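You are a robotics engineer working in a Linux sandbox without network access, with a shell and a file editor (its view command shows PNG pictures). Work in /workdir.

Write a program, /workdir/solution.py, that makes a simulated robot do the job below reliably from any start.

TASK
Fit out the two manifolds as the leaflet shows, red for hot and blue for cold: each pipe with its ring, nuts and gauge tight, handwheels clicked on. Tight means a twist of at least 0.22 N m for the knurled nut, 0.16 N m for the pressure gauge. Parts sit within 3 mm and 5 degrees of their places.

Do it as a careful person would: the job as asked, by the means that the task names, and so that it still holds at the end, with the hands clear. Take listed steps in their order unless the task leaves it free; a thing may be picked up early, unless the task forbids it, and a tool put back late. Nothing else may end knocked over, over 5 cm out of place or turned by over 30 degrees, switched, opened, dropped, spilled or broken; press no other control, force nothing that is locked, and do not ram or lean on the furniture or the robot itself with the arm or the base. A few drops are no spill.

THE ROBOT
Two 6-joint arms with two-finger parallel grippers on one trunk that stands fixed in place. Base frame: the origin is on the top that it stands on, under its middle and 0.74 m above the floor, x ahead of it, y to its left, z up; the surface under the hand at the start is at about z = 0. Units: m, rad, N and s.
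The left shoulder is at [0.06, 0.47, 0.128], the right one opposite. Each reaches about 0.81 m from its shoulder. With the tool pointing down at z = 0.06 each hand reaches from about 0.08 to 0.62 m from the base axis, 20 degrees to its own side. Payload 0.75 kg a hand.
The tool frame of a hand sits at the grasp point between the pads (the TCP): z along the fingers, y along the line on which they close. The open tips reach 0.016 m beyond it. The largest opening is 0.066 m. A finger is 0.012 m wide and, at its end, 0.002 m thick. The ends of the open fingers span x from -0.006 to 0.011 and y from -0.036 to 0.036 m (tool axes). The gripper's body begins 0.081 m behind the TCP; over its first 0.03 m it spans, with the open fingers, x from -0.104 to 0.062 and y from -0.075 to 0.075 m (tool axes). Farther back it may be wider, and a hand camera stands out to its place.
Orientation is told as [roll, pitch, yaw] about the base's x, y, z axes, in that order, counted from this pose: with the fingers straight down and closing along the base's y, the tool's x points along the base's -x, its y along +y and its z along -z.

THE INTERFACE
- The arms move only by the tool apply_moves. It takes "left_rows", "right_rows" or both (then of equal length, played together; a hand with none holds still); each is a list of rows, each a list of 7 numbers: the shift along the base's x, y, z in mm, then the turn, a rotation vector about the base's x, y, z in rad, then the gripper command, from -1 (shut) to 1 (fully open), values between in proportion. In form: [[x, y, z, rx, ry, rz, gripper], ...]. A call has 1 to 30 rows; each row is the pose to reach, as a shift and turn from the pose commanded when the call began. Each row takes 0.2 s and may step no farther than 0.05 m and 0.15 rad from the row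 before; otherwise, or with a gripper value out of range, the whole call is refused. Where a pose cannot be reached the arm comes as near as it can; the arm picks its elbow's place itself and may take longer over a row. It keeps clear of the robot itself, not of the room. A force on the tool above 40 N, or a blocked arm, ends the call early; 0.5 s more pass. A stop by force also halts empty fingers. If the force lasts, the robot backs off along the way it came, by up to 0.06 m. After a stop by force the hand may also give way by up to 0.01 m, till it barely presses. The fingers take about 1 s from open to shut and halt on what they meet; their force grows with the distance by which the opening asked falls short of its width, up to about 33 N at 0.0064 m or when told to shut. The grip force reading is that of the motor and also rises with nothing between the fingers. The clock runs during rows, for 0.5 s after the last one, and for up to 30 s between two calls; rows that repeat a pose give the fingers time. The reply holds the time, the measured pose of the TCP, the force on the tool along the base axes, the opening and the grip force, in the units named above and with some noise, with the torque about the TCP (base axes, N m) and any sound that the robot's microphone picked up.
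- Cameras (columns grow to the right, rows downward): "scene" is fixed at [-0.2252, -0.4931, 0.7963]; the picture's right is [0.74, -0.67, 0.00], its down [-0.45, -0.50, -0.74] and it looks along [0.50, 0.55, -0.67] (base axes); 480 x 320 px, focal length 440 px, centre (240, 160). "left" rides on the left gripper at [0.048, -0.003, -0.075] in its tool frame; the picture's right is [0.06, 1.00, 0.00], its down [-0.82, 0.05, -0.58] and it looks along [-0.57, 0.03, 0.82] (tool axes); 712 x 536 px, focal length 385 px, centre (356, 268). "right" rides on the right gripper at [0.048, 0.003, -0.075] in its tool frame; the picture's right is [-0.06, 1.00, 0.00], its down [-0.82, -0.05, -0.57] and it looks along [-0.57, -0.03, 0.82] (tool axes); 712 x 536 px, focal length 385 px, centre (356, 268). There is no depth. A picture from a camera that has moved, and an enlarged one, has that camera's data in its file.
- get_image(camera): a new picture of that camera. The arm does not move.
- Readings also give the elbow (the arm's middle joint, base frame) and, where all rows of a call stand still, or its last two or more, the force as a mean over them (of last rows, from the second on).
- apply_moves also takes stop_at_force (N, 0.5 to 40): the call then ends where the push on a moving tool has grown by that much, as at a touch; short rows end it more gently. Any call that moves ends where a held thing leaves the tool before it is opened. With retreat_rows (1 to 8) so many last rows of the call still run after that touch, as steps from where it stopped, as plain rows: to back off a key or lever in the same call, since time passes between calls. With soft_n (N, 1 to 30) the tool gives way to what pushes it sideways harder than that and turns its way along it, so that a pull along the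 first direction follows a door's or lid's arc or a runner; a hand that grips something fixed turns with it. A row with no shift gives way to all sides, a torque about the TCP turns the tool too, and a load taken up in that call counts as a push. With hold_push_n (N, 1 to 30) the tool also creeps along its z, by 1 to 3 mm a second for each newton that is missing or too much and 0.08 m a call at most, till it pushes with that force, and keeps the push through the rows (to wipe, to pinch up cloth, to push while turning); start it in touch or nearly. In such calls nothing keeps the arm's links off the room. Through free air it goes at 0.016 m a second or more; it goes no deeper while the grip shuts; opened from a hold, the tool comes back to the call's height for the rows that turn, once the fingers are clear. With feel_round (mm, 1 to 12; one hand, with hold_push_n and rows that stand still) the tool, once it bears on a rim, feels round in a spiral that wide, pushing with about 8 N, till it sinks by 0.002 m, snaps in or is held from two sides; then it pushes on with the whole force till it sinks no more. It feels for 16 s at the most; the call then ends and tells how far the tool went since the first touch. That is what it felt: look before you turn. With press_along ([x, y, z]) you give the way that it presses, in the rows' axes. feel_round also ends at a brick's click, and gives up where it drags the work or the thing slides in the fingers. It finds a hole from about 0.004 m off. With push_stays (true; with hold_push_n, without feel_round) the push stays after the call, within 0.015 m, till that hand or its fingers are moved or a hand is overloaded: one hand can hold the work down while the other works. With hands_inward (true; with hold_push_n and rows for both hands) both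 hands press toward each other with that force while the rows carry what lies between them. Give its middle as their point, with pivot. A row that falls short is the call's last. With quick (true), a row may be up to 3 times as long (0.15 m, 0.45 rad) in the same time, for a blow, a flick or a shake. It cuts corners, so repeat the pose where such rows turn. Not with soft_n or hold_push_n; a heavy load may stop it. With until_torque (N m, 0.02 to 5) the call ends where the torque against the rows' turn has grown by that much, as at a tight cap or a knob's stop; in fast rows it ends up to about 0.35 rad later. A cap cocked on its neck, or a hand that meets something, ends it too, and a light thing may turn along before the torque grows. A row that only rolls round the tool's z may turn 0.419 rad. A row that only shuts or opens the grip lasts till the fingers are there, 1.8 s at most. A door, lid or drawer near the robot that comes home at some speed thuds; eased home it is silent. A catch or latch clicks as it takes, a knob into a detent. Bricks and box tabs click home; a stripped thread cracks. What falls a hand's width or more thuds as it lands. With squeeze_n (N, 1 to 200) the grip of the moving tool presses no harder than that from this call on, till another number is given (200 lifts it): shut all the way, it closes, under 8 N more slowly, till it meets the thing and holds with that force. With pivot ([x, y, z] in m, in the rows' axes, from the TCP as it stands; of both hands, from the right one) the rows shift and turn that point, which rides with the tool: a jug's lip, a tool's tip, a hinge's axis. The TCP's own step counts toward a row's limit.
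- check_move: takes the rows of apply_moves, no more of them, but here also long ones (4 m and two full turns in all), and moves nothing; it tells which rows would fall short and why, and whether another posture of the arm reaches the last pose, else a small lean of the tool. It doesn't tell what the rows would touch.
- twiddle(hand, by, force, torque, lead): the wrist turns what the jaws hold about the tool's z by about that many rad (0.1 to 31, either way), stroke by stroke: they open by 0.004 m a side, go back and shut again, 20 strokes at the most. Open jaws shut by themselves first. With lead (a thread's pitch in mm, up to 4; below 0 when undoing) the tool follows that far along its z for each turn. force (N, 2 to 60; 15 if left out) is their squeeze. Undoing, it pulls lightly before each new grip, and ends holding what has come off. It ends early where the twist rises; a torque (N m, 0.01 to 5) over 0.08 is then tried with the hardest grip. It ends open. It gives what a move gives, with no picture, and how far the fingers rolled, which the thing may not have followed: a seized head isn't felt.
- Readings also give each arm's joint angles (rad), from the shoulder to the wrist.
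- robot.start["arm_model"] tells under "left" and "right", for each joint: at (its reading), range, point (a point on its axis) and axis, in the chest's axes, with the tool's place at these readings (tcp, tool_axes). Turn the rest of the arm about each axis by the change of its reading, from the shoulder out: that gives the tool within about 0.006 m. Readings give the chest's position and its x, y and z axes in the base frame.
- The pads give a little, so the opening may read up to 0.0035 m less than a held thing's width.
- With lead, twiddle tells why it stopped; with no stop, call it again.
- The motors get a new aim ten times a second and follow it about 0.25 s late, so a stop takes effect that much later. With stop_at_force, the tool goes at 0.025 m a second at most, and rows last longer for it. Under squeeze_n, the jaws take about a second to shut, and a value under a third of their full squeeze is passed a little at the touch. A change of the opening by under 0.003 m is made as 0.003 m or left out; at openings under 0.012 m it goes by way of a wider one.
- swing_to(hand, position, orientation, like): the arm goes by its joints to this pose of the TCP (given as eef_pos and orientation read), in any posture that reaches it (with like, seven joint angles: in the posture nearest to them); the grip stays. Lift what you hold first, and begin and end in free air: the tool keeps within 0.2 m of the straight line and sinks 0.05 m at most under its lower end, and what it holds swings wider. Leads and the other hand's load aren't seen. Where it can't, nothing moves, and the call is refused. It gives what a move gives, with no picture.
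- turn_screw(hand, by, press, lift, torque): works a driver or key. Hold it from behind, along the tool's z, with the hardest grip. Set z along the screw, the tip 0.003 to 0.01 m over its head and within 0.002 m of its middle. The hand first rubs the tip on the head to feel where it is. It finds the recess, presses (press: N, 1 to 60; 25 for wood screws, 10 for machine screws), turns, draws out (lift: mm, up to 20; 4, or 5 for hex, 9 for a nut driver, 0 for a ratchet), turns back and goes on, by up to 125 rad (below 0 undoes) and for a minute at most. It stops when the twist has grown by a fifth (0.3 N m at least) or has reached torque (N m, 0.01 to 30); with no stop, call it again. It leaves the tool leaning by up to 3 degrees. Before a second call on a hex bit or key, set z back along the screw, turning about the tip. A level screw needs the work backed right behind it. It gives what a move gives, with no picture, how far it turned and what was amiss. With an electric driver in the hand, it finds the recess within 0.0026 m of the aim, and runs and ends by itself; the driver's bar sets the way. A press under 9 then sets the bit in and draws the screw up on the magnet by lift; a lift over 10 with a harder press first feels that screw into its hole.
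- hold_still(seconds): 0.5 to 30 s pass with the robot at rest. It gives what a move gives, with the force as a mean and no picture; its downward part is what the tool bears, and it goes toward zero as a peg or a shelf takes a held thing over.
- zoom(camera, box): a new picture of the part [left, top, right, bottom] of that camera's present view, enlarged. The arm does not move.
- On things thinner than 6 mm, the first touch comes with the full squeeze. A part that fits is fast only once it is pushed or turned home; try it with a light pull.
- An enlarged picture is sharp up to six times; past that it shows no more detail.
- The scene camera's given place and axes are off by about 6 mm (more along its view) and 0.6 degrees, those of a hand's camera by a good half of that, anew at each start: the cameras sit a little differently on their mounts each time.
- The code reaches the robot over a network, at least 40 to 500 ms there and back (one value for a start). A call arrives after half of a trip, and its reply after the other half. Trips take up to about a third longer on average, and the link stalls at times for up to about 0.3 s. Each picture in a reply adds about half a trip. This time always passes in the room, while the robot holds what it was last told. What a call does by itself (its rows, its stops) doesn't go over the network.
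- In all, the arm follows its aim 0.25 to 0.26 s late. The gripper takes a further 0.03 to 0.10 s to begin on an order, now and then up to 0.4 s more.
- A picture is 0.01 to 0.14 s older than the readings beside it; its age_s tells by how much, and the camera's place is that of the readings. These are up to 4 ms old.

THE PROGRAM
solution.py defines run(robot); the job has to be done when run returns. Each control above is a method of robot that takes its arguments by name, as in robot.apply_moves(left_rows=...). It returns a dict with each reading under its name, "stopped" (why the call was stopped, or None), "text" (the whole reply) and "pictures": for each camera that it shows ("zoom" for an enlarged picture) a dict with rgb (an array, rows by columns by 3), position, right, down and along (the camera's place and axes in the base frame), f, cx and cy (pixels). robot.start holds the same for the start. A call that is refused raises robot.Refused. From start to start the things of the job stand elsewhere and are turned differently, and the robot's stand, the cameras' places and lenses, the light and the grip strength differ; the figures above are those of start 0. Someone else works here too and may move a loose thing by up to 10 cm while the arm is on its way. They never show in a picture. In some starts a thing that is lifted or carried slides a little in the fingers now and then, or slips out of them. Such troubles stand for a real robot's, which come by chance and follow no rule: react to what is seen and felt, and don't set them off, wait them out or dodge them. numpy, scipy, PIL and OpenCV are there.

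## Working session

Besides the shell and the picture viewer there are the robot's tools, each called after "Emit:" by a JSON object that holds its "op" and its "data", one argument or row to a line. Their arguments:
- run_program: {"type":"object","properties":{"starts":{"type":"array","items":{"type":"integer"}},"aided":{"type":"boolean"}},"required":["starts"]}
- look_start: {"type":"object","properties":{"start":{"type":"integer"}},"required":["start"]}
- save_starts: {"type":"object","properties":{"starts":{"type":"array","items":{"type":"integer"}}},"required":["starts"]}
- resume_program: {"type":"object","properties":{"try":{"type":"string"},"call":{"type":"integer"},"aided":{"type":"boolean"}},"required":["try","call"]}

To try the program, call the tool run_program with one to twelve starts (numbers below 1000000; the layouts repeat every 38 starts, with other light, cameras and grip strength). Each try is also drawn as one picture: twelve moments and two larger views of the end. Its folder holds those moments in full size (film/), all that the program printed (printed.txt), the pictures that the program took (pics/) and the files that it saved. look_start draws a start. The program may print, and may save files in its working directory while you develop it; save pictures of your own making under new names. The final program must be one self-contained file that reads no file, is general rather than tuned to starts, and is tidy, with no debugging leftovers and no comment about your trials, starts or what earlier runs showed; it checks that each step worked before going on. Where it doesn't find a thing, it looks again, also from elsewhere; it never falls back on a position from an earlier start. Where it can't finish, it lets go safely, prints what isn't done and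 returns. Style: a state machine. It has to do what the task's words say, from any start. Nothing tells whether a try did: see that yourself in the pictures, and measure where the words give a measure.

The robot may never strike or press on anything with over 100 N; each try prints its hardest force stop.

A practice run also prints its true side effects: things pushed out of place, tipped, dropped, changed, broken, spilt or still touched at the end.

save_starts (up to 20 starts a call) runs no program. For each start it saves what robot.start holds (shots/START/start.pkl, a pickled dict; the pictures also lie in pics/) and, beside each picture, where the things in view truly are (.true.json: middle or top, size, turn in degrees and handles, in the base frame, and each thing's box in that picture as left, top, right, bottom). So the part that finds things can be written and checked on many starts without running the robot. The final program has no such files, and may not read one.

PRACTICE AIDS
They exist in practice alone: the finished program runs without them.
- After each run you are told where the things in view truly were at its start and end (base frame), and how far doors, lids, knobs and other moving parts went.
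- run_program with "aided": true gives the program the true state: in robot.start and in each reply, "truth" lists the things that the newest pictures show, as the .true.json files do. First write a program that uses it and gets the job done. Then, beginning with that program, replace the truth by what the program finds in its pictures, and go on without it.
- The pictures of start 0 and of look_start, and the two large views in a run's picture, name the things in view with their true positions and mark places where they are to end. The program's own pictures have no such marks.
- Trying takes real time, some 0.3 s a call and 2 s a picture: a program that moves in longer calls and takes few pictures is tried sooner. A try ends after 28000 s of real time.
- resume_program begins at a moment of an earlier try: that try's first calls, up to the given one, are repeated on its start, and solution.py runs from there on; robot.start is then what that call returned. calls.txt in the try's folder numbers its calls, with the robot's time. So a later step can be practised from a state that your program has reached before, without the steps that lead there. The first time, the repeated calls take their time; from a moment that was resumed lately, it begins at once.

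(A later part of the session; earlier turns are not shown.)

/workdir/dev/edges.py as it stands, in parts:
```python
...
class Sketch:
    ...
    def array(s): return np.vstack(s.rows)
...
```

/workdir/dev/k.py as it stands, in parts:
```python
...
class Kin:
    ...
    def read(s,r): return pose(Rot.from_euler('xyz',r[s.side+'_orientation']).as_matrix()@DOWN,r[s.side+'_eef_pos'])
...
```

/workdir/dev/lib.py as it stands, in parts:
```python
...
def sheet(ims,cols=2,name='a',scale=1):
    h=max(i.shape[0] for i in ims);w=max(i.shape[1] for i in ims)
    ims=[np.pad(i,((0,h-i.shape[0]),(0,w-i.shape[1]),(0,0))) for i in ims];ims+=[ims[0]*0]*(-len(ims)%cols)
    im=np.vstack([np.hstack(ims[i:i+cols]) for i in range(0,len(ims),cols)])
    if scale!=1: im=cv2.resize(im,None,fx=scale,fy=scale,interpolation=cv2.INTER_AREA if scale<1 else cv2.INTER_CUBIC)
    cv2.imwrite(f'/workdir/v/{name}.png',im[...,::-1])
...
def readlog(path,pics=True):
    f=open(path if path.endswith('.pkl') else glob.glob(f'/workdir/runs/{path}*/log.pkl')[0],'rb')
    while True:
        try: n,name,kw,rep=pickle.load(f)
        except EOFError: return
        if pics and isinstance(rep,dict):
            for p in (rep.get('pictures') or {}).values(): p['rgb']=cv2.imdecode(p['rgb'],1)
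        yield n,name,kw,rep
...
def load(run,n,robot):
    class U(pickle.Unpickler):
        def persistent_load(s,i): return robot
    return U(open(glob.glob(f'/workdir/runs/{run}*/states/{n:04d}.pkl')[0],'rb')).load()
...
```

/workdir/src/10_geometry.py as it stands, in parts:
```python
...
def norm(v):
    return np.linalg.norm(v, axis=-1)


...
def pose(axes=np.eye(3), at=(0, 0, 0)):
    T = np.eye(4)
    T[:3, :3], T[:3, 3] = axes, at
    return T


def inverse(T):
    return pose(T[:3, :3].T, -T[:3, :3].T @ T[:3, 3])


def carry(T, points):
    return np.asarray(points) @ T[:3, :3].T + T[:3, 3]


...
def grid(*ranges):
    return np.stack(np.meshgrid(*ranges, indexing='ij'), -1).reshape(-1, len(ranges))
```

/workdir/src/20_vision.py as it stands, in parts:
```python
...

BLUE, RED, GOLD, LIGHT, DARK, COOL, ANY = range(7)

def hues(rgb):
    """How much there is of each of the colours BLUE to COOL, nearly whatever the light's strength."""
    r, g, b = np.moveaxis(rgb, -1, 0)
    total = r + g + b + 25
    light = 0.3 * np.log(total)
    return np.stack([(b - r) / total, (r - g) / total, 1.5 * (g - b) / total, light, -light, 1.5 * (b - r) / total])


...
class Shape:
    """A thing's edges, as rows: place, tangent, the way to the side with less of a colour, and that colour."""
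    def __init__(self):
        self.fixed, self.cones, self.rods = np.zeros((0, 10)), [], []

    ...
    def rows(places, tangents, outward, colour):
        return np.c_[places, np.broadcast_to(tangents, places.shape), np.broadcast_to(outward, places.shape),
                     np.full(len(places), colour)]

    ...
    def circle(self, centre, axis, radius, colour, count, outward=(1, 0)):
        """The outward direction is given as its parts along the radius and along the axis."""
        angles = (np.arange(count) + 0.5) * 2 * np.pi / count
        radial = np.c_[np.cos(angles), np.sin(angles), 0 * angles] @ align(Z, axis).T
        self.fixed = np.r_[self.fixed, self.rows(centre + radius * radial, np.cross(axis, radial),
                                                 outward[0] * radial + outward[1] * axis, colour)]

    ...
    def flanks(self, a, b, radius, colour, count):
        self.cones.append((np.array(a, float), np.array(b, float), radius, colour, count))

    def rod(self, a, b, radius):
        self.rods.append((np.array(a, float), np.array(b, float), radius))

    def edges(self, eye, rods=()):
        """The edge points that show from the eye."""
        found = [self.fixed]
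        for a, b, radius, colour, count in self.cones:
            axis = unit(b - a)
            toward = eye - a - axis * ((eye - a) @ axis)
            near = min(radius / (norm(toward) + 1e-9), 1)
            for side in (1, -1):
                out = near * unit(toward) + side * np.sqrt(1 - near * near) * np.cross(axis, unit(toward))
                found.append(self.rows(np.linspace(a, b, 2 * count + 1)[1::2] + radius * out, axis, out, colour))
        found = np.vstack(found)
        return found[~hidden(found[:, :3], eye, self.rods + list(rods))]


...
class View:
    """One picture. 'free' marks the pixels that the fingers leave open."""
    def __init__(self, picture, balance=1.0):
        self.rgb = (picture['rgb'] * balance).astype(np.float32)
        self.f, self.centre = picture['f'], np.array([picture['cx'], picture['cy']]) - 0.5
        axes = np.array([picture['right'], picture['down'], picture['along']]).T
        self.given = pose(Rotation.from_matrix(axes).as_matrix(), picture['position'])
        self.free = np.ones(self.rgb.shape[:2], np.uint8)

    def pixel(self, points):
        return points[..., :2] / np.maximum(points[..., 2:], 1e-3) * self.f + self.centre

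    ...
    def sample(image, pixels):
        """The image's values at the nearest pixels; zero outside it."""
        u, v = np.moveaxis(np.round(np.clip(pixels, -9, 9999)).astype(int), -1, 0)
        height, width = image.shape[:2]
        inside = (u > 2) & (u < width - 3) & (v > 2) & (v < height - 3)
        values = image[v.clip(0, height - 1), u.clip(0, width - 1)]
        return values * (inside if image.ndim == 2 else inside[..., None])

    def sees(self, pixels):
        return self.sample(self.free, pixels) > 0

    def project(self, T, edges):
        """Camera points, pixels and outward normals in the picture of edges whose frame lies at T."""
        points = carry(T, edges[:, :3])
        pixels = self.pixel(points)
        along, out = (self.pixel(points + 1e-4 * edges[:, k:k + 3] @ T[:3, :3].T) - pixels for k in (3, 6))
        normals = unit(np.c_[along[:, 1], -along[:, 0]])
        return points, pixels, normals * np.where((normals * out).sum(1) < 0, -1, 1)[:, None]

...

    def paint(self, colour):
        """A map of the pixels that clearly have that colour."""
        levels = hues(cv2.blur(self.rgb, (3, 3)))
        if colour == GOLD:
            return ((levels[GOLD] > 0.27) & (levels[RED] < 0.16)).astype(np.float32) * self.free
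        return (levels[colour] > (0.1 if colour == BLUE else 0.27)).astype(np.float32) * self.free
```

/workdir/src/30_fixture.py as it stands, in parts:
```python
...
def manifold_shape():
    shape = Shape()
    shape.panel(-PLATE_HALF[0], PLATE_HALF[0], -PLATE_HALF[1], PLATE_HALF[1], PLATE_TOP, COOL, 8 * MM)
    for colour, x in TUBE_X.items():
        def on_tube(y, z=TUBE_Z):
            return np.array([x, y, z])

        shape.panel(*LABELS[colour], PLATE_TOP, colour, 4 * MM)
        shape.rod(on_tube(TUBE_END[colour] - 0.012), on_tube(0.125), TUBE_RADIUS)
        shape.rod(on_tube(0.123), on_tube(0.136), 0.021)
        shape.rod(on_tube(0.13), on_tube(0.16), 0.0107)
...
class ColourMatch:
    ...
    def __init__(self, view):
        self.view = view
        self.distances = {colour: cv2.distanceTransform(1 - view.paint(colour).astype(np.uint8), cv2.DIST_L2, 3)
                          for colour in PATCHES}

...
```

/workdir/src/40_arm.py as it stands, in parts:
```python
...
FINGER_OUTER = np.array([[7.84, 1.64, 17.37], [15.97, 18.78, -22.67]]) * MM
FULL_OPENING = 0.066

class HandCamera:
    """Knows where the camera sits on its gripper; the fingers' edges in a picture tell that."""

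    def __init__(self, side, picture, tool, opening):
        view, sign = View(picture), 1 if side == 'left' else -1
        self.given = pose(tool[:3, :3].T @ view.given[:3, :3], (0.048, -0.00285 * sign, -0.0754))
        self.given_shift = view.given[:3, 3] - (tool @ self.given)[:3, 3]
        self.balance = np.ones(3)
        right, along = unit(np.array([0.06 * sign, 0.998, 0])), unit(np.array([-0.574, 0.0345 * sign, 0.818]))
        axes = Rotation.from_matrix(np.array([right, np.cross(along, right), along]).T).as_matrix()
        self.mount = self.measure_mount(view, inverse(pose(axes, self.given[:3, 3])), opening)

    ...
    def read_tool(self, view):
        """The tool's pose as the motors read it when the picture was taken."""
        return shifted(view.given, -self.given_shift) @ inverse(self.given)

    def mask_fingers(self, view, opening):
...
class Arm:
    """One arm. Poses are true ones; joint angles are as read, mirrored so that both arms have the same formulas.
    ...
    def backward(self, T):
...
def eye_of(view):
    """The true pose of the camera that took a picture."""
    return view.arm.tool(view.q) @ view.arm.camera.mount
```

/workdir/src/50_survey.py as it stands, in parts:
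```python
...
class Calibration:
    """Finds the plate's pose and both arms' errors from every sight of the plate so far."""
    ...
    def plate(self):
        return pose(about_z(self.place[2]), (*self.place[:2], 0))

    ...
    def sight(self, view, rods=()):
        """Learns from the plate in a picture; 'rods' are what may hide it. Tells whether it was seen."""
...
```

View /workdir/v/a.png

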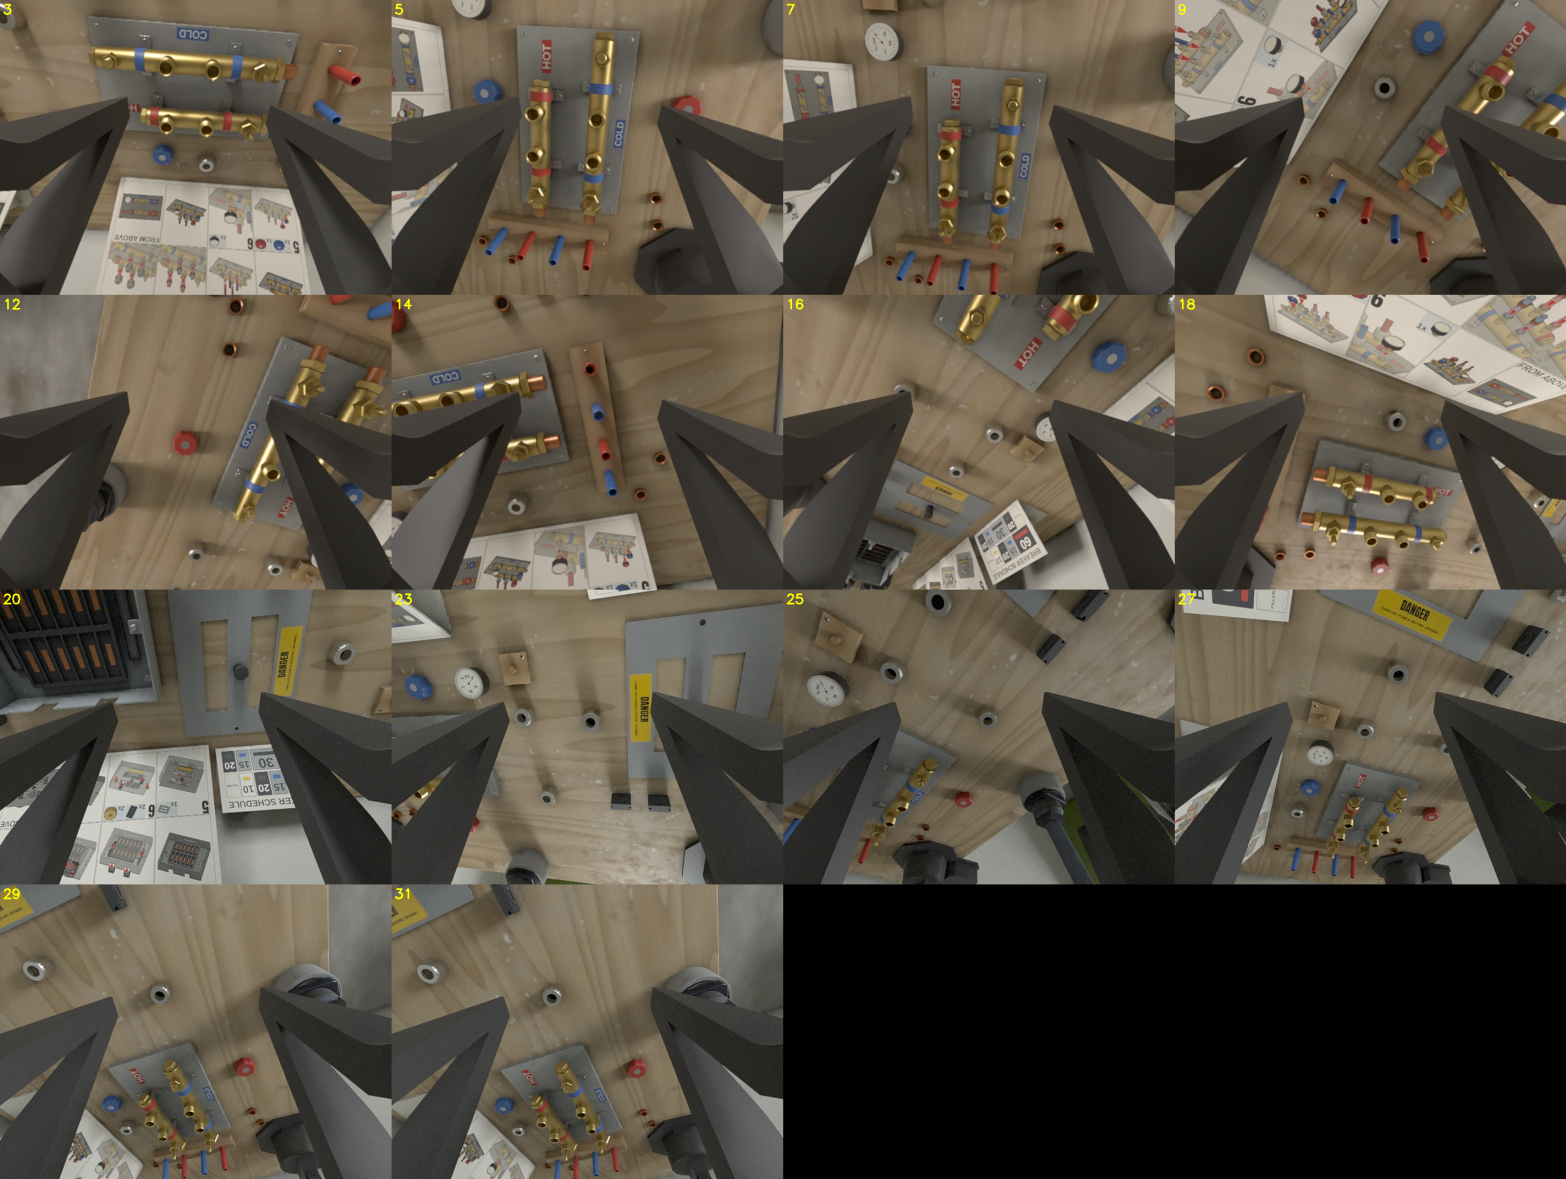

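```bash
cd /workdir/dev; cat > data.py <<'E'
from lib import *
import __main__
STARTS=[1,2,5,9,11,14,23,25,27,33,34,36]
def dataset(i):
    run=f'021_start{i}/';log=list(readlog(f'/workdir/runs/{run}log.pkl'));last=log[-1][0]
    class U(pickle.Unpickler):
        def persistent_load(s,i): return None
    arms,cal=U(open(glob.glob(f'/workdir/runs/{run}states/*.pkl')[0],'rb')).load();views=[];truth={}
    for n,name,kw,rep in log:
        for t in rep.get('truth',[]): truth[(t['name'],tuple(t['centre']))]=t
        if name=='get_image':
            a=arms[kw['camera']=='right'];v=View(rep['pictures'][a.side]);a.camera.mask_fingers(v,.0659);v.arm=a;v.q=a.backward(a.camera.read_tool(v));v.n=n;views.append(v)
    Yr=[t['centre'][1] for t in truth.values() if t['name']=='pipe stub'][0];W=cal.plate@pose(at=(-.315,.225-Yr,0))
    for a in arms: a.slack=a.slack*0
    from layouts import KIND
    parts=[(KIND[t['name']],carry(W,t['centre']),t['tilt']) for t in truth.values() if t['name'] in KIND]
    return arms,cal,views,parts
E
python - <<'E'
from data import *
ims=[]
for i in STARTS[:12:2]+[36]:
    arms,cal,views,parts=dataset(i);row=[]
    print(i,len(parts),cal.place,[np.median(np.concatenate([v.rgb[v.free>0][::50] for v in views if v.arm is a]),0) for a in arms])
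    for kind in ('ring','ring','ring','nut','nut','wheel','gauge','pipe'):
        k,c,_=[p for p in parts if p[0]==kind][len(row)%(3 if kind=='ring' else 2 if kind=='nut' else 1)]
        c2=[]
        for v in views:
            p=carry(inverse(eye_of(v)),c);u=v.pixel(p)
            if p[2]>0 and v.sees(u+np.array([[0,0],[15,0],[-15,0],[0,15],[0,-15]])).all(): c2.append((norm(p),v,u))
        c2.sort(key=lambda x:x[0]);col=[]
        for _,v,u in (c2[:1]+c2[len(c2)//2:len(c2)//2+1]):
            col.append(cv2.resize((255*(cv2.getRectSubPix(v.rgb,(56,56),tuple(u.tolist())).clip(0,255)/255)**.7).astype(np.uint8),(96,96),interpolation=cv2.INTER_CUBIC))
        row.append(np.hstack(col) if col else np.zeros((96,192,3),np.uint8))
    ims+=row
sheet(ims,8)
E
```

```text
1 15 [0.31 0.09 0.01] [array([87., 74., 55.], dtype=float32), array([102.,  87.,  64.], dtype=float32)]
5 15 [0.31 0.24 0.01] [array([73., 66., 50.], dtype=float32), array([81., 75., 58.], dtype=float32)]
11 15 [ 0.32  0.19 -0.01] [array([83., 69., 51.], dtype=float32), array([82., 73., 56.], dtype=float32)]
23 15 [ 0.32  0.24 -0.  ] [array([73., 61., 44.], dtype=float32), array([84., 69., 52.], dtype=float32)]
27 15 [0.32 0.24 0.  ] [array([84., 63., 42.], dtype=float32), array([83., 69., 52.], dtype=float32)]
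34 15 [ 0.32  0.19 -0.01] [array([93., 76., 55.], dtype=float32), array([100.,  84.,  62.], dtype=float32)]
36 15 [0.32 0.09 0.  ] [array([83., 74., 54.], dtype=float32), array([87., 78., 60.], dtype=float32)]
```

View /workdir/v/a.png

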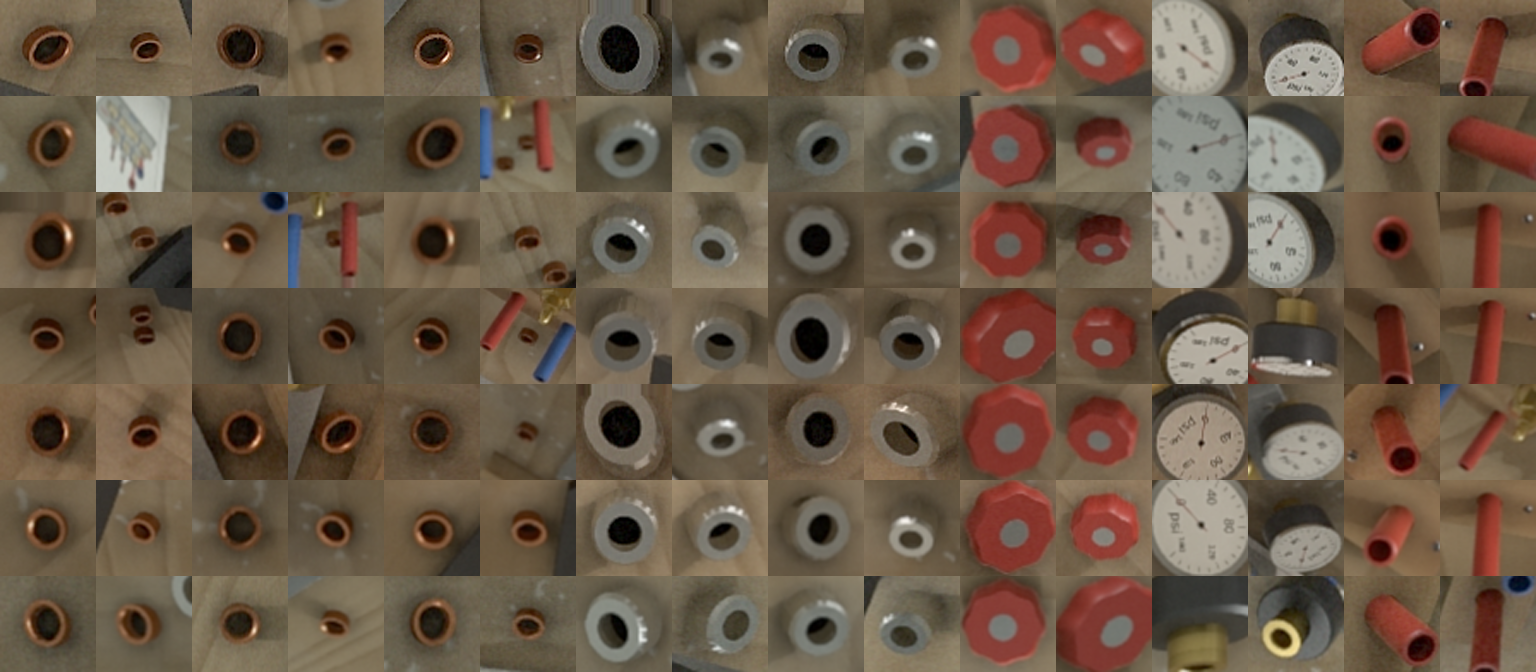

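```bash
cd /workdir/dev; cat > col.py <<'E'
from data import *
def ringpts(r,z,n=12): a=np.arange(n)*2*np.pi/n;return np.c_[r*np.cos(a),r*np.sin(a),np.full(n,z)]
S={}
for i in STARTS:
    arms,cal,views,parts=dataset(i)
    cells=grid(np.arange(.05,.5,.01),np.arange(-.3,.3,.01),[0])+cal.plate[:3,3]*(0,1,0)
    loc=carry(inverse(cal.plate),cells);cells=cells[(np.abs(loc[:,0])>.125)|(loc[:,1]<-.2)]
    cells=cells[np.min([norm(cells-p[1]) for p in parts],0)>.06];cells=cells[norm(cells)>.12];cells=cells[norm(cells-arms[0].shoulder*(1,1,0))>.17]
    def samp(v,P,maxd=.55):
        p=carry(inverse(eye_of(v)),P);u=v.pixel(p);ok=v.sees(u)&(p[:,2]>0)&(norm(p)<maxd);return v.sample(cv2.blur(v.rgb,(2,2)),u)[ok]
    for a in arms:
        vs=[v for v in views if v.arm is a];w=np.median(np.concatenate([samp(v,cells) for v in vs]),0)
        for v in vs:
            bal=w[1]/w*(1.17,1,.76)*80/w[1]
            def add(k,P): S.setdefault(k,[]).append(samp(v,P)*bal)
            add('wood',cells[::3]);add('plate',carry(cal.plate,[(0,y,.012) for y in (-.14,-.1)]+[(.085,-.13,.012),(-.085,-.12,.012)]))
            add('brass',carry(cal.plate,[(-.046,y,.055) for y in (-.095,0,-.055)]))
            add('rack',carry(cal.plate,[(x,.225+y,.022) for x in (-.02,.04,.1) for y in (-.018,.018)]))
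            add('stand',carry(cal.plate,[(.17+x,-.26+y,.012) for x in (-.015,.015) for y in (-.015,.015)]))
            for k,c,t in parts:
                if t>5: continue
                if k=='ring': add(k,c+ringpts(.01,.003));add('ringin',c+ringpts(.002,.0045,3))
                if k=='nut': add(k,c+ringpts(.0117,.0125));add('nutin',c+ringpts(.003,.0125,3))
                if k=='gauge': add(k,c+ringpts(.01,.018))
                if k=='wheel':
                    s=samp(v,c+ringpts(.013,.009))*bal
                    if len(s): S.setdefault('red' if s[:,0].mean()>s[:,2].mean() else 'blue',[]).append(s)
                    add('cap',c+ringpts(.002,.0095,3))
for k,s in S.items():
    s=np.concatenate(s);h=hues(s);P=lambda x:np.percentile(x,[3,20,50,80,97])
    print(f'{k:7}',len(s),'B',P(h[0]),'R',P(h[1]),'G',P(h[2]),'sum',P(s.sum(1)).round())
E
python col.py; python - <<'E'
from lib import *
ims=[]
for run in ('011','013','014','018','019'):
    for n,name,kw,rep in readlog(run):
        if name=='zoom': im=(255*(rep['pictures']['zoom']['rgb']/255)**.7).astype(np.uint8).copy();cv2.putText(im,f'{run}/{n}',(5,40),0,1.5,(255,255,0),3);ims.append(im)
print(len(ims));sheet(ims[:20],5,scale=.42)
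E
```

```text
wood    12347 B [-0.17 -0.14 -0.12 -0.11 -0.1 ] R [0.04 0.04 0.05 0.06 0.07] G [0.08 0.1  0.11 0.12 0.14] sum [143. 192. 235. 265. 304.]
plate   418 B [-0.07 -0.01 -0.    0.    0.01] R [-0.01 -0.01 -0.01 -0.    0.03] G [-0.    0.01  0.01  0.02  0.08] sum [151. 181. 214. 241. 282.]
brass   304 B [-0.31 -0.27 -0.25 -0.24 -0.21] R [0.06 0.07 0.07 0.08 0.11] G [0.21 0.25 0.27 0.28 0.31] sum [ 88. 135. 162. 180. 233.]
rack    359 B [-0.39 -0.2  -0.18 -0.16  0.12] R [-0.01  0.07  0.08  0.1   0.36] G [-0.16  0.13  0.14  0.15  0.17] sum [ 91. 124. 180. 206. 245.]
stand   265 B [-0.2  -0.19 -0.17 -0.16 -0.11] R [0.05 0.07 0.07 0.08 0.09] G [0.09 0.14 0.15 0.16 0.17] sum [168. 198. 219. 242. 283.]
ring    2246 B [-0.45 -0.33 -0.28 -0.24 -0.17] R [0.1  0.15 0.18 0.21 0.31] G [0.09 0.13 0.16 0.18 0.24] sum [ 51.  94. 132. 170. 318.]
ringin  565 B [-0.38 -0.29 -0.16 -0.11 -0.08] R [0.02 0.05 0.09 0.21 0.28] G [0.04 0.08 0.11 0.14 0.19] sum [ 8. 16. 25. 37. 49.]
nut     3177 B [-0.03 -0.01 -0.    0.01  0.01] R [-0.01 -0.01 -0.01 -0.    0.01] G [-0.01  0.01  0.01  0.02  0.04] sum [148. 200. 244. 305. 379.]
nutin   796 B [-0.19 -0.16 -0.13 -0.04  0.  ] R [-0.01  0.02  0.04  0.06  0.07] G [-0.01  0.04  0.13  0.15  0.19] sum [ 1.  5. 50. 75. 99.]
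cap     405 B [-0.01 -0.    0.01  0.01  0.03] R [-0.02 -0.01 -0.01 -0.01  0.  ] G [-0.02 -0.    0.01  0.01  0.02] sum [153. 207. 246. 276. 310.]
gauge   708 B [-0.04 -0.02 -0.01 -0.    0.01] R [-0.01 -0.   -0.    0.    0.02] G [-0.    0.01  0.01  0.02  0.04] sum [249. 327. 372. 429. 510.]
red     848 B [-0.46 -0.43 -0.41 -0.38 -0.31] R [0.3  0.36 0.38 0.4  0.43] G [0.02 0.03 0.04 0.04 0.06] sum [101. 141. 153. 167. 202.]
blue    797 B [0.25 0.29 0.32 0.34 0.36] R [-0.12 -0.11 -0.11 -0.1  -0.08] G [-0.36 -0.34 -0.33 -0.29 -0.25] sum [119. 154. 172. 184. 216.]
10
```

View /workdir/v/a.png

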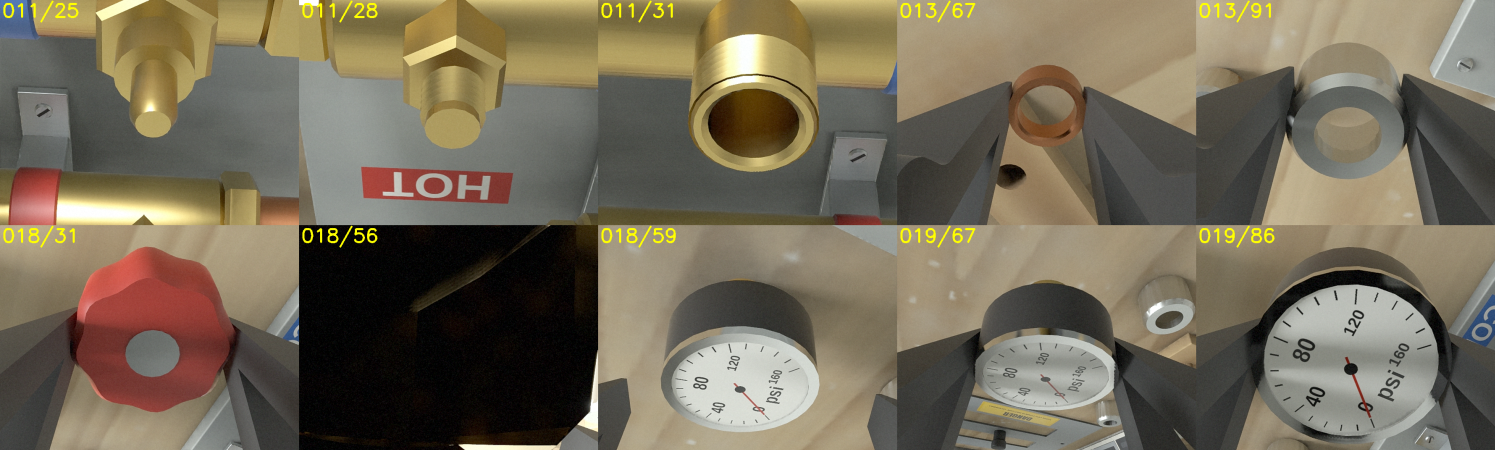

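```bash
cd /workdir/dev; cat > ortho.py <<'E'
from data import *
CELL=.003;xs=np.arange(-.05,.75,CELL);ys=np.arange(-.4,.8,CELL);cells=grid(xs,ys,[0])
ims=[]
for i in (5,11,27,34):
    arms,cal,views,parts=dataset(i)
    ref=carry(cal.plate,grid([-.085,0,.085],np.linspace(-.15,.15,16),[.012]))
    for a in arms:
        s=[]
        for v in views:
            if v.arm is a: p=carry(inverse(eye_of(v)),ref);u=v.pixel(p);s.append(v.sample(v.rgb,u)[v.sees(u)&(p[:,2]>0)])
        s=np.concatenate(s);bal=1/np.median(s/s[:,1:2],0)*75/np.median(s[:,1]);print(i,bal)
        for v in views:
            if v.arm is a: v.rgb=v.rgb*bal.astype(np.float32)
    tot=np.zeros(len(cells));warm=tot.copy();seen=tot.copy()
    for v in views:
        E=eye_of(v);p=carry(inverse(E),cells);u=v.pixel(p);d=norm(p);w=v.sees(u)*(p[:,2]>.05)*np.clip(.35/d,0,1)*(E[2,3]/d)**2
        rgb=v.sample(cv2.blur(v.rgb,(3,3)),u);s=rgb.sum(1)+8;B=(rgb[:,0]-rgb[:,2])/s;R=(rgb[:,0]-rgb[:,1])/s
        W=(B>.065)&(B<.27)&(R>.02)&(R<.125)&(R<.62*B)&(s>60);ok=W&(w>.3)
        base=np.median((B+R)[ok]) if ok.sum()>500 else .19
        tot+=w*W;warm+=w*W*(B+R-base);seen+=w
    sh=(len(xs),len(ys));wm=(warm/(tot+1e-6)).reshape(sh);clear=(tot>np.maximum(.25*seen,.08)).reshape(sh)
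    im=np.dstack([np.clip(128+wm*1500,0,255)]*3).astype(np.uint8);im[~clear]=(0,0,160);im[seen.reshape(sh)<.08]=(0,60,0)
    ims.append(im[::-1,::-1])
sheet(ims,2,scale=1.8)
E
python ortho.py
```

```text
5 [1.44 1.36 1.48]
5 [1.21 1.14 1.23]
11 [1.21 1.25 1.42]
11 [1.4  1.36 1.48]
27 [1.21 1.39 1.7 ]
27 [1.26 1.29 1.45]
34 [1.1  1.14 1.29]
34 [1.09 1.12 1.25]
```

View /workdir/v/a.png

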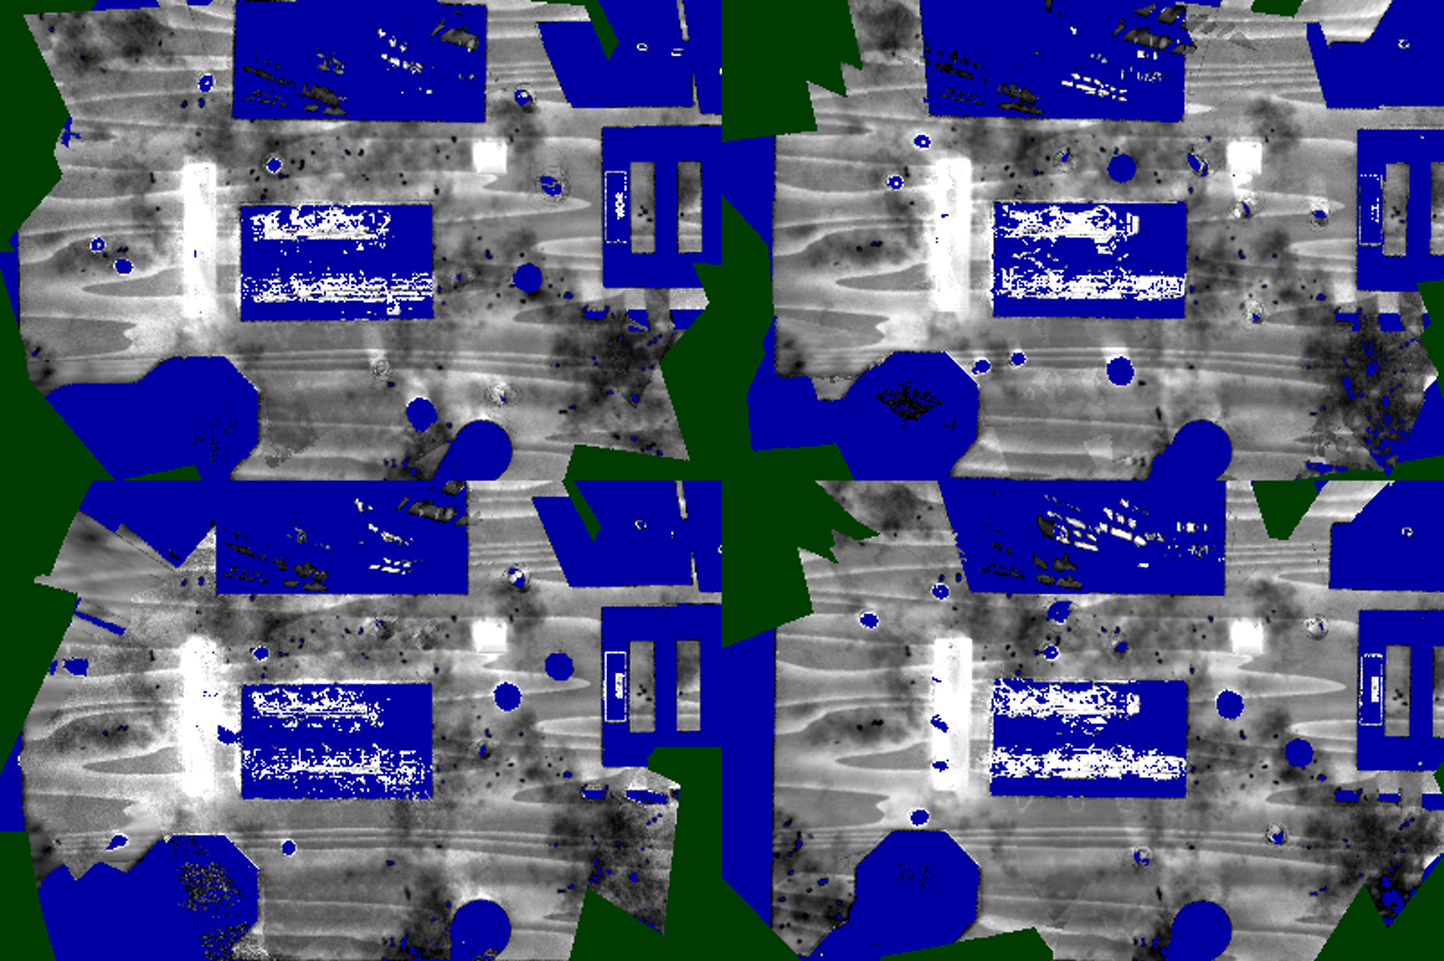

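```bash
cd /workdir/dev; cat > bal.py <<'E'
from data import *
for i in STARTS:
    arms,cal,views,parts=dataset(i)
    ref=carry(cal.plate,grid([-.085,0,.085],np.linspace(-.15,.15,16),[.012]));o=''
    for a in arms:
        s=[];f=[];m=[]
        for v in views:
            if v.arm is a:
                p=carry(inverse(eye_of(v)),ref);u=v.pixel(p);s.append(v.sample(v.rgb,u)[v.sees(u)&(p[:,2]>0)])
                fm=cv2.erode(1-v.free,np.ones((25,25),np.uint8))>0;fm[330:]=0;x=v.rgb[fm].mean(0);f.append(x/x[1]);m.append(np.median(v.rgb[v.free>0].sum(1)))
        s=np.concatenate(s);pl=np.median(s/s[:,1:2],0);f=np.array(f)/pl
        o+=f' | {pl[[0,2]]} fing {np.median(f,0)[[0,2]]} sd {f.std(0)[[0,2]]} med {min(m):.0f}-{max(m):.0f}'
    print(i,o)
E
python bal.py; python - <<'E'
from lib import *
for run,N in (('013',67),('013',91)):
    for n,name,kw,rep in readlog(run):
        if n==N: im=(255*(rep['pictures']['zoom']['rgb']/255)**.7).astype(np.uint8);break
    globals()['im%d'%N]=im[60:480,130:580]
sheet([im67,im91],2,scale=1.5)
E
```

```text
1  | [1.   0.92] fing [1.06 0.98] sd [0.01 0.01] med 202-230 | [1.01 0.89] fing [1.05 0.97] sd [0.01 0.02] med 230-276
2  | [1.03 0.84] fing [1.07 0.93] sd [0.01 0.01] med 209-261 | [1.08 0.82] fing [1.06 0.96] sd [0.01 0.02] med 208-265
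5  | [0.94 0.92] fing [1.05 0.97] sd [0.01 0.02] med 165-234 | [0.94 0.92] fing [1.03 1.  ] sd [0.01 0.02] med 184-235
9  | [1.01 0.92] fing [1.06 0.97] sd [0.01 0.02] med 199-249 | [1.02  nan] fing [1.06  nan] sd [0.01  nan] med 193-256
11  | [1.04 0.88] fing [1.07 0.95] sd [0.01 0.01] med 178-240 | [0.97 0.92] fing [1.04 0.99] sd [0.01 0.02] med 185-245
14  | [0.98 0.88] fing [1.06 0.95] sd [0.01 0.02] med 199-218 | [0.97 0.87] fing [1.05 0.98] sd [0.01 0.02] med 186-212
23  | [1.04 0.88] fing [1.06 0.95] sd [0.01 0.02] med 156-198 | [1.04  nan] fing [1.05  nan] sd [ 0. nan] med 188-217
25  | [0.96  nan] fing [1.05  nan] sd [0.01  nan] med 164-212 | [1.   0.88] fing [1.05 0.98] sd [0.01 0.02] med 196-230
27  | [1.15 0.82] fing [1.08 0.94] sd [0.01 0.02] med 173-204 | [1.03 0.89] fing [1.05 0.98] sd [0.01 0.01] med 178-215
33  | [1.03 0.84] fing [1.07 0.95] sd [0.01 0.03] med 199-253 | [1.08 0.83] fing [1.05 0.98] sd [0.01 0.02] med 220-255
34  | [1.04 0.88] fing [1.07 0.95] sd [0.01 0.02] med 196-247 | [1.03 0.89] fing [1.05 0.99] sd [0.01 0.02] med 224-269
36  | [0.96  nan] fing [1.05  nan] sd [0.01  nan] med 187-236 | [0.95 0.91] fing [1.04 0.99] sd [0.   0.01] med 207-246/workdir/dev/bal.py:11: RuntimeWarning: divide by zero encountered in divide
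  s=np.concatenate(s);pl=np.median(s/s[:,1:2],0);f=np.array(f)/pl
/workdir/dev/bal.py:11: RuntimeWarning: invalid value encountered in divide
  s=np.concatenate(s);pl=np.median(s/s[:,1:2],0);f=np.array(f)/pl
```

View /workdir/v/a.png

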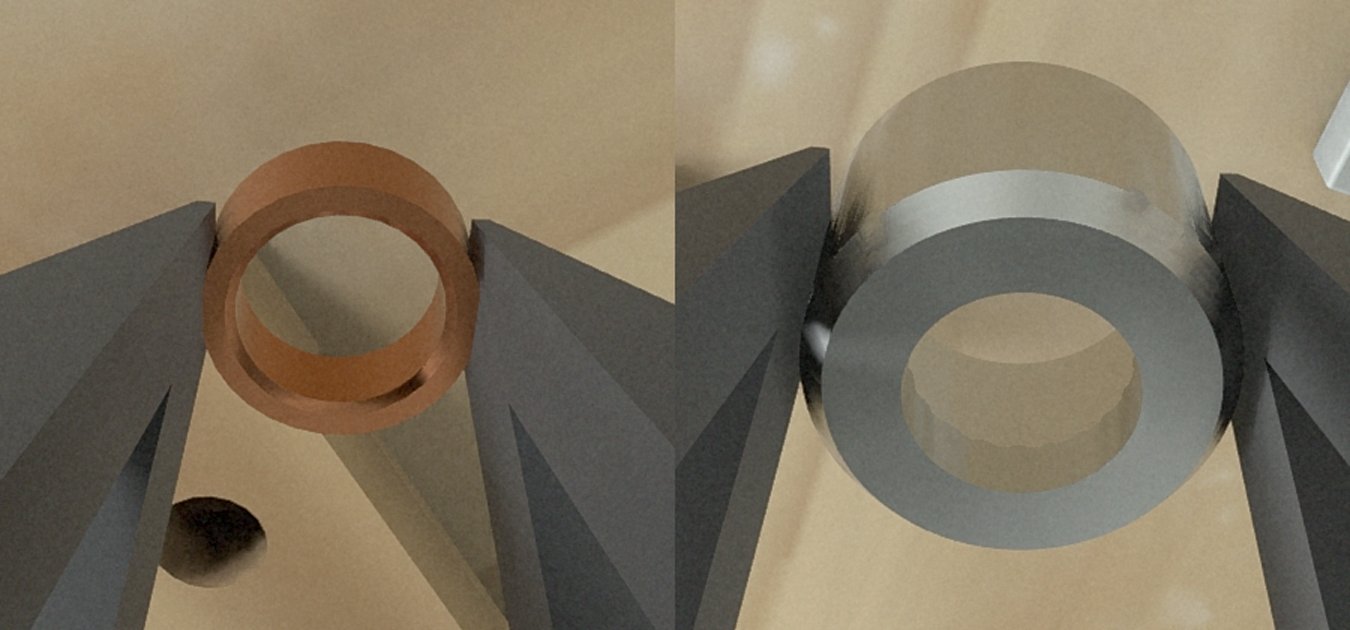

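```bash
cd /workdir; cp -r src src_old1; python - <<'E'
import re
p='src/20_vision.py';s=open(p).read()
s=s.replace("BLUE, RED, GOLD, LIGHT, DARK, COOL, ANY = range(7)","BLUE, RED, GOLD, LIGHT, DARK, GREY, COPPER, ANY = range(8)")
s=s.replace('''colours BLUE to COOL, nearly''','''colours BLUE to COPPER, nearly''')
s=s.replace('''    return np.stack([(b - r) / total, (r - g) / total, 1.5 * (g - b) / total, light, -light, 1.5 * (b - r) / total])
''','''    blue, red = (b - r) / total, (r - g) / total
    return np.stack([blue, red, 1.5 * (g - b) / total, light, -light, -1.5 * abs(blue), 1.5 * red])


def label(rgb):
    """For each pixel, a bit for each colour that it clearly has."""
    blue, red, gold, light, _, grey, _ = hues(cv2.GaussianBlur(rgb, (0, 0), 0.7))
    light = np.exp((light - np.median(light[:180:4, ::4])) / 0.3)
    marks = [blue > 0.1, (red > 0.25) & (gold < 0.11), (gold > 0.19) & (red < 0.13), light > 1.15, light < 0.5,
             (grey > -0.08) & (light > 0.6), (red > 0.115) & (gold > 0.07) & (gold > 0.3 * red)]
    return sum(mark.astype(np.uint8) << bit for bit, mark in enumerate(marks))
''')
s=s.replace("self.fixed, self.cones, self.rods = np.zeros((0, 10)), [], []","self.fixed, self.sides, self.rims, self.rods = np.zeros((0, 10)), [], [], []")
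s=s.replace("self.cones.append(","self.sides.append(").replace("in self.cones:","in self.sides:")
s=s.replace('''    def rod(self, a, b, radius):''','''    def outline(self, low, high, radius, colour, count, bore=False):
        """What stands out against the background of a cylinder along z, or of a bore through one."""
        angles = (np.arange(count) + 0.5) * 2 * np.pi / count
        radial = np.c_[np.cos(angles), np.sin(angles), 0 * angles]
        for z, other in ((low, high), (high, low)):
            self.rims.append((radius * radial + z * Z, -radial if bore else radial, other - z, colour, bore))
        if not bore:
            self.flanks(low * Z, high * Z, radius, colour, int(count * (high - low) / (2 * np.pi * radius)) + 1)

    def rod(self, a, b, radius):''')
s=s.replace('''        found = np.vstack(found)
''','''        for places, walls, depth, colour, bore in self.rims:
            face, rays = -np.sign(depth) * Z, eye - places
            shown = (rays @ face > 0) != ((rays * walls).sum(1) > 0)
            if bore and rays[0] @ face < 0:
                shown &= norm((places + rays * depth / rays[:, 2:])[:, :2]) < norm(places[0, :2])
            found.append(self.rows(places, np.cross(Z, walls), walls + face, colour)[shown])
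        found = np.vstack(found)
''')
s=s.replace('''        self.rgb = (picture['rgb'] * balance).astype(np.float32)
''','''        self.rgb = (picture['rgb'] * balance).astype(np.float32)
        self.labels = label(self.rgb)
''')
s=s[:s.index("    def paint(self")]+'''    def paint(self, colour):
        """A map of the pixels that clearly have that colour."""
        return (self.labels >> colour) & self.free

    def match(self, shape, T, shifts, rods=()):
        """For the shape at T, and so shifted in the camera: how many of its edges show, and part their colour."""
        edges = shape.edges(inverse(T)[:3, 3], rods)
        edges = edges[edges[:, 9] != ANY]
        points, _, normals = self.project(T, edges)
        pixels = self.pixel(points + shifts[:, None])
        step = normals * (1 + 0.8 * MM * self.f / T[2, 3])
        inner, outer = (self.sample(self.labels, pixels + side * step) >> edges[:, 9].astype(int) for side in (-1, 1))
        shown = self.sees(pixels)
        return shown.sum(1), (shown & (inner & ~outer & 1)).sum(1)


'''
open(p,'w').write(s)
p='src/30_fixture.py';s=open(p).read()
s=s.replace("PLATE_TOP, COOL,","PLATE_TOP, GREY,").replace("1 - view.paint(colour).astype(np.uint8)","1 - view.paint(colour)")
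open(p,'w').write(s)
p='src/40_arm.py';s=open(p).read()
s=s.replace("        self.balance = np.ones(3)\n","")
s=s.replace('''opening)

    @staticmethod
    def measure_mount''','''opening)
        self.mask_fingers(view, opening)
        fingers = view.rgb[:330][cv2.erode(1 - view.free, np.ones((25, 25), np.uint8))[:330] > 0].mean(0)
        self.balance = FINGER_TINT * fingers[1] / fingers

    @staticmethod
    def measure_mount''')
s=s.replace("FULL_OPENING = 0.066","FINGER_TINT = np.array([1.055, 1, 0.97])\nFULL_OPENING = 0.066")
s=s.replace('"""Knows where the camera sits on its gripper; the fingers\' edges in a picture tell that."""','"""Knows where the camera sits on its gripper, and its colour cast; the fingers in a picture tell both."""')
open(p,'w').write(s)
E
cat > src/35_parts.py <<'E'
# ---------------------------------------------------------------- the loose parts, about their middles, z up

def pipe_shape(colour):
    shape = Shape()
    shape.outline(-0.0393, 0.0393, 0.008, colour, 16)
    shape.rod(-0.04 * Z, 0.04 * Z, 0.0076)
    for end in (1, -1):
        shape.circle(0.04 * end * Z, Z, 0.0058, DARK, 20)
    return shape


def ring_shape():
    shape = Shape()
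    shape.outline(-0.0045, 0.0045, 0.0112, COPPER, 48)
    shape.outline(-0.004, 0.004, 0.0084, COPPER, 24, bore=True)
    return shape


def nut_shape():
    shape = Shape()
    shape.rod(-0.0125 * Z, 0.0125 * Z, 0.0145)
    shape.circle(0.0125 * Z, Z, 0.01475, GREY, 32)
    shape.circle(0.0125 * Z, Z, 0.0086, GREY, 32, (-1, 0))
    return shape


def wheel_shape(colour):
    shape = Shape()
    shape.rod(-0.0095 * Z, 0.0095 * Z, 0.019)
    shape.outline(-0.0085, 0.0075, 0.021, colour, 32)
    shape.circle(0.0095 * Z, Z, 0.00715, colour, 32, (-1, 0))
    return shape


def gauge_shape():
    shape = Shape()
    shape.rod(-0.001 * Z, 0.019 * Z, 0.0245)
    shape.rod(-0.019 * Z, 0 * Z, 0.011)
    shape.circle(0.019 * Z, Z, 0.025, ANY, 32)
    shape.circle(0.019 * Z, Z, 0.0215, LIGHT, 48)
    shape.circle(-0.001 * Z, Z, 0.025, DARK, 32, (1, -1))
    shape.flanks(0 * Z, 0.015 * Z, 0.025, DARK, 4)
    shape.outline(-0.019, -0.003, 0.0115, GOLD, 16)
    return shape


class Kind:
    """A kind of part. 'face' is how far up its axis its telling colour lies and 'pinch' how far up it is held.

    'rests' are the ways it can lie, as its axis's lean and its middle's height; the first is the upright one.
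    """

    def __init__(self, name, colour, shape, radius, half, face, pinch, rests):
        self.name, self.colour, self.shape, self.radius, self.half = name, colour, shape, radius, half
        self.face, self.pinch, self.rests = face, pinch, [(np.radians(angle), height) for angle, height in rests]


PIPES = {colour: Kind(f'{name} pipe', colour, pipe_shape(colour), 0.008, 0.04, 0.01, 0.014, [(0, 0.044), (90, 0.008)])
         for colour, name in ((RED, 'red'), (BLUE, 'blue'))}
WHEELS = {colour: Kind(f'{name} handwheel', colour, wheel_shape(colour), 0.022, 0.0095, 0.003, 0.001, [(0, 0.0095)])
          for colour, name in ((RED, 'red'), (BLUE, 'blue'))}
RING = Kind('ring', COPPER, ring_shape(), 0.0112, 0.0045, 0, 0.002, [(0, 0.0045), (90, 0.0112)])
NUT = Kind('nut', GREY, nut_shape(), 0.0165, 0.0125, 0.0125, -0.002, [(0, 0.0125)])
GAUGE = Kind('gauge', GREY, gauge_shape(), 0.025, 0.019, 0.019, 0.005, [(0, 0.019), (54, 0.021)])
STOCK = {**dict.fromkeys(PIPES.values(), 2), RING: 4, NUT: 4, **dict.fromkeys(WHEELS.values(), 1), GAUGE: 1}


E
cat > dev/data.py <<'E'
from lib import *
import __main__
STARTS=[1,2,5,9,11,14,23,25,27,33,34,36]
def dataset(i):
    """re-run the calibration on the logged survey with the present code"""
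    log=list(readlog(f'/workdir/runs/021_start{i}/log.pkl'))
    class R: start=log[0][3]
    arms=[Arm(R,s) for s in ('left','right')];cal=Calibration(arms);views=[];truth={};oks=''
    for n,name,kw,rep in log:
        for t in rep.get('truth',[]): truth[(t['name'],tuple(t['centre']))]=t
        if name=='get_image':
            a=arms[kw['camera']=='right'];v=View(rep['pictures'][a.side],a.camera.balance);a.camera.mask_fingers(v,.0659);v.arm=a;v.q=a.backward(a.camera.read_tool(v));v.n=n;views.append(v)
            oks+='.x'[not cal.sight(v)]
    Yr=[t['centre'][1] for t in truth.values() if t['name']=='pipe stub'][0];W=cal.plate@pose(at=(-.315,.225-Yr,0))
    for a in arms: a.slack=a.slack*0;a.robot=None
    from layouts import KIND
    parts=[(KIND[t['name']],carry(W,t['centre']),t['tilt']) for t in truth.values() if t['name'] in KIND]
    print(i,oks,cal.place*(1000,1000,57.3))
    for v in views: v.rgb=v.rgb.astype(np.float16)
    pickle.dump((arms,cal,views,parts),open(f'/workdir/v/ds{i}.pkl','wb'))
def getset(i):
    d=pickle.load(open(f'/workdir/v/ds{i}.pkl','rb'))
    for v in d[2]: v.rgb=v.rgb.astype(np.float32);v.labels=label(v.rgb)
    return d
def painted(v):
    im=(v.rgb.clip(0,255)*.5).astype(np.uint8)
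    for c,col in ((DARK,(0,0,0)),(GREY,(150,150,150)),(GOLD,(255,255,0)),(COPPER,(255,130,0)),(RED,(255,0,0)),(BLUE,(0,80,255))): im[v.paint(c)>0]=col
    im[v.paint(GREY)&v.paint(LIGHT)>0]=255
    return im
if __name__=='__main__':
    for i in STARTS: dataset(i)
E
cd dev; time python -c "
from data import *
for i in STARTS: dataset(i)
sheet([painted(getset(i)[2][k]) for i,k in ((1,2),(5,3),(27,2),(27,10),(34,2),(23,9))],3,scale=.7)"
```

```text
1 x.......xx.xx. [312.55  93.7    0.8 ]
2 ........xx.... [317.6  191.45   0.3 ]
5 ........x....x [311.8  240.6    0.45]
9 ........x...x. [315.3  142.73   0.45]
11 ........xx.... [315.71 188.57  -0.58]
14 ........xxxx.. [315.35 139.87   0.38]
23 ........x..... [318.51 238.92  -0.25]
25 ...x....x..... [321.99 241.28  -0.14]
27 ........x.x... [315.28 241.66   0.25]
33 ........xxx... [326.77 142.13   0.02]
34 ...x....x..... [317.6  187.17  -0.77]
36 ........x..... [318.91  90.91   0.07]
real	0m24.961s
user	0m24.067s
sys	0m0.994s
```

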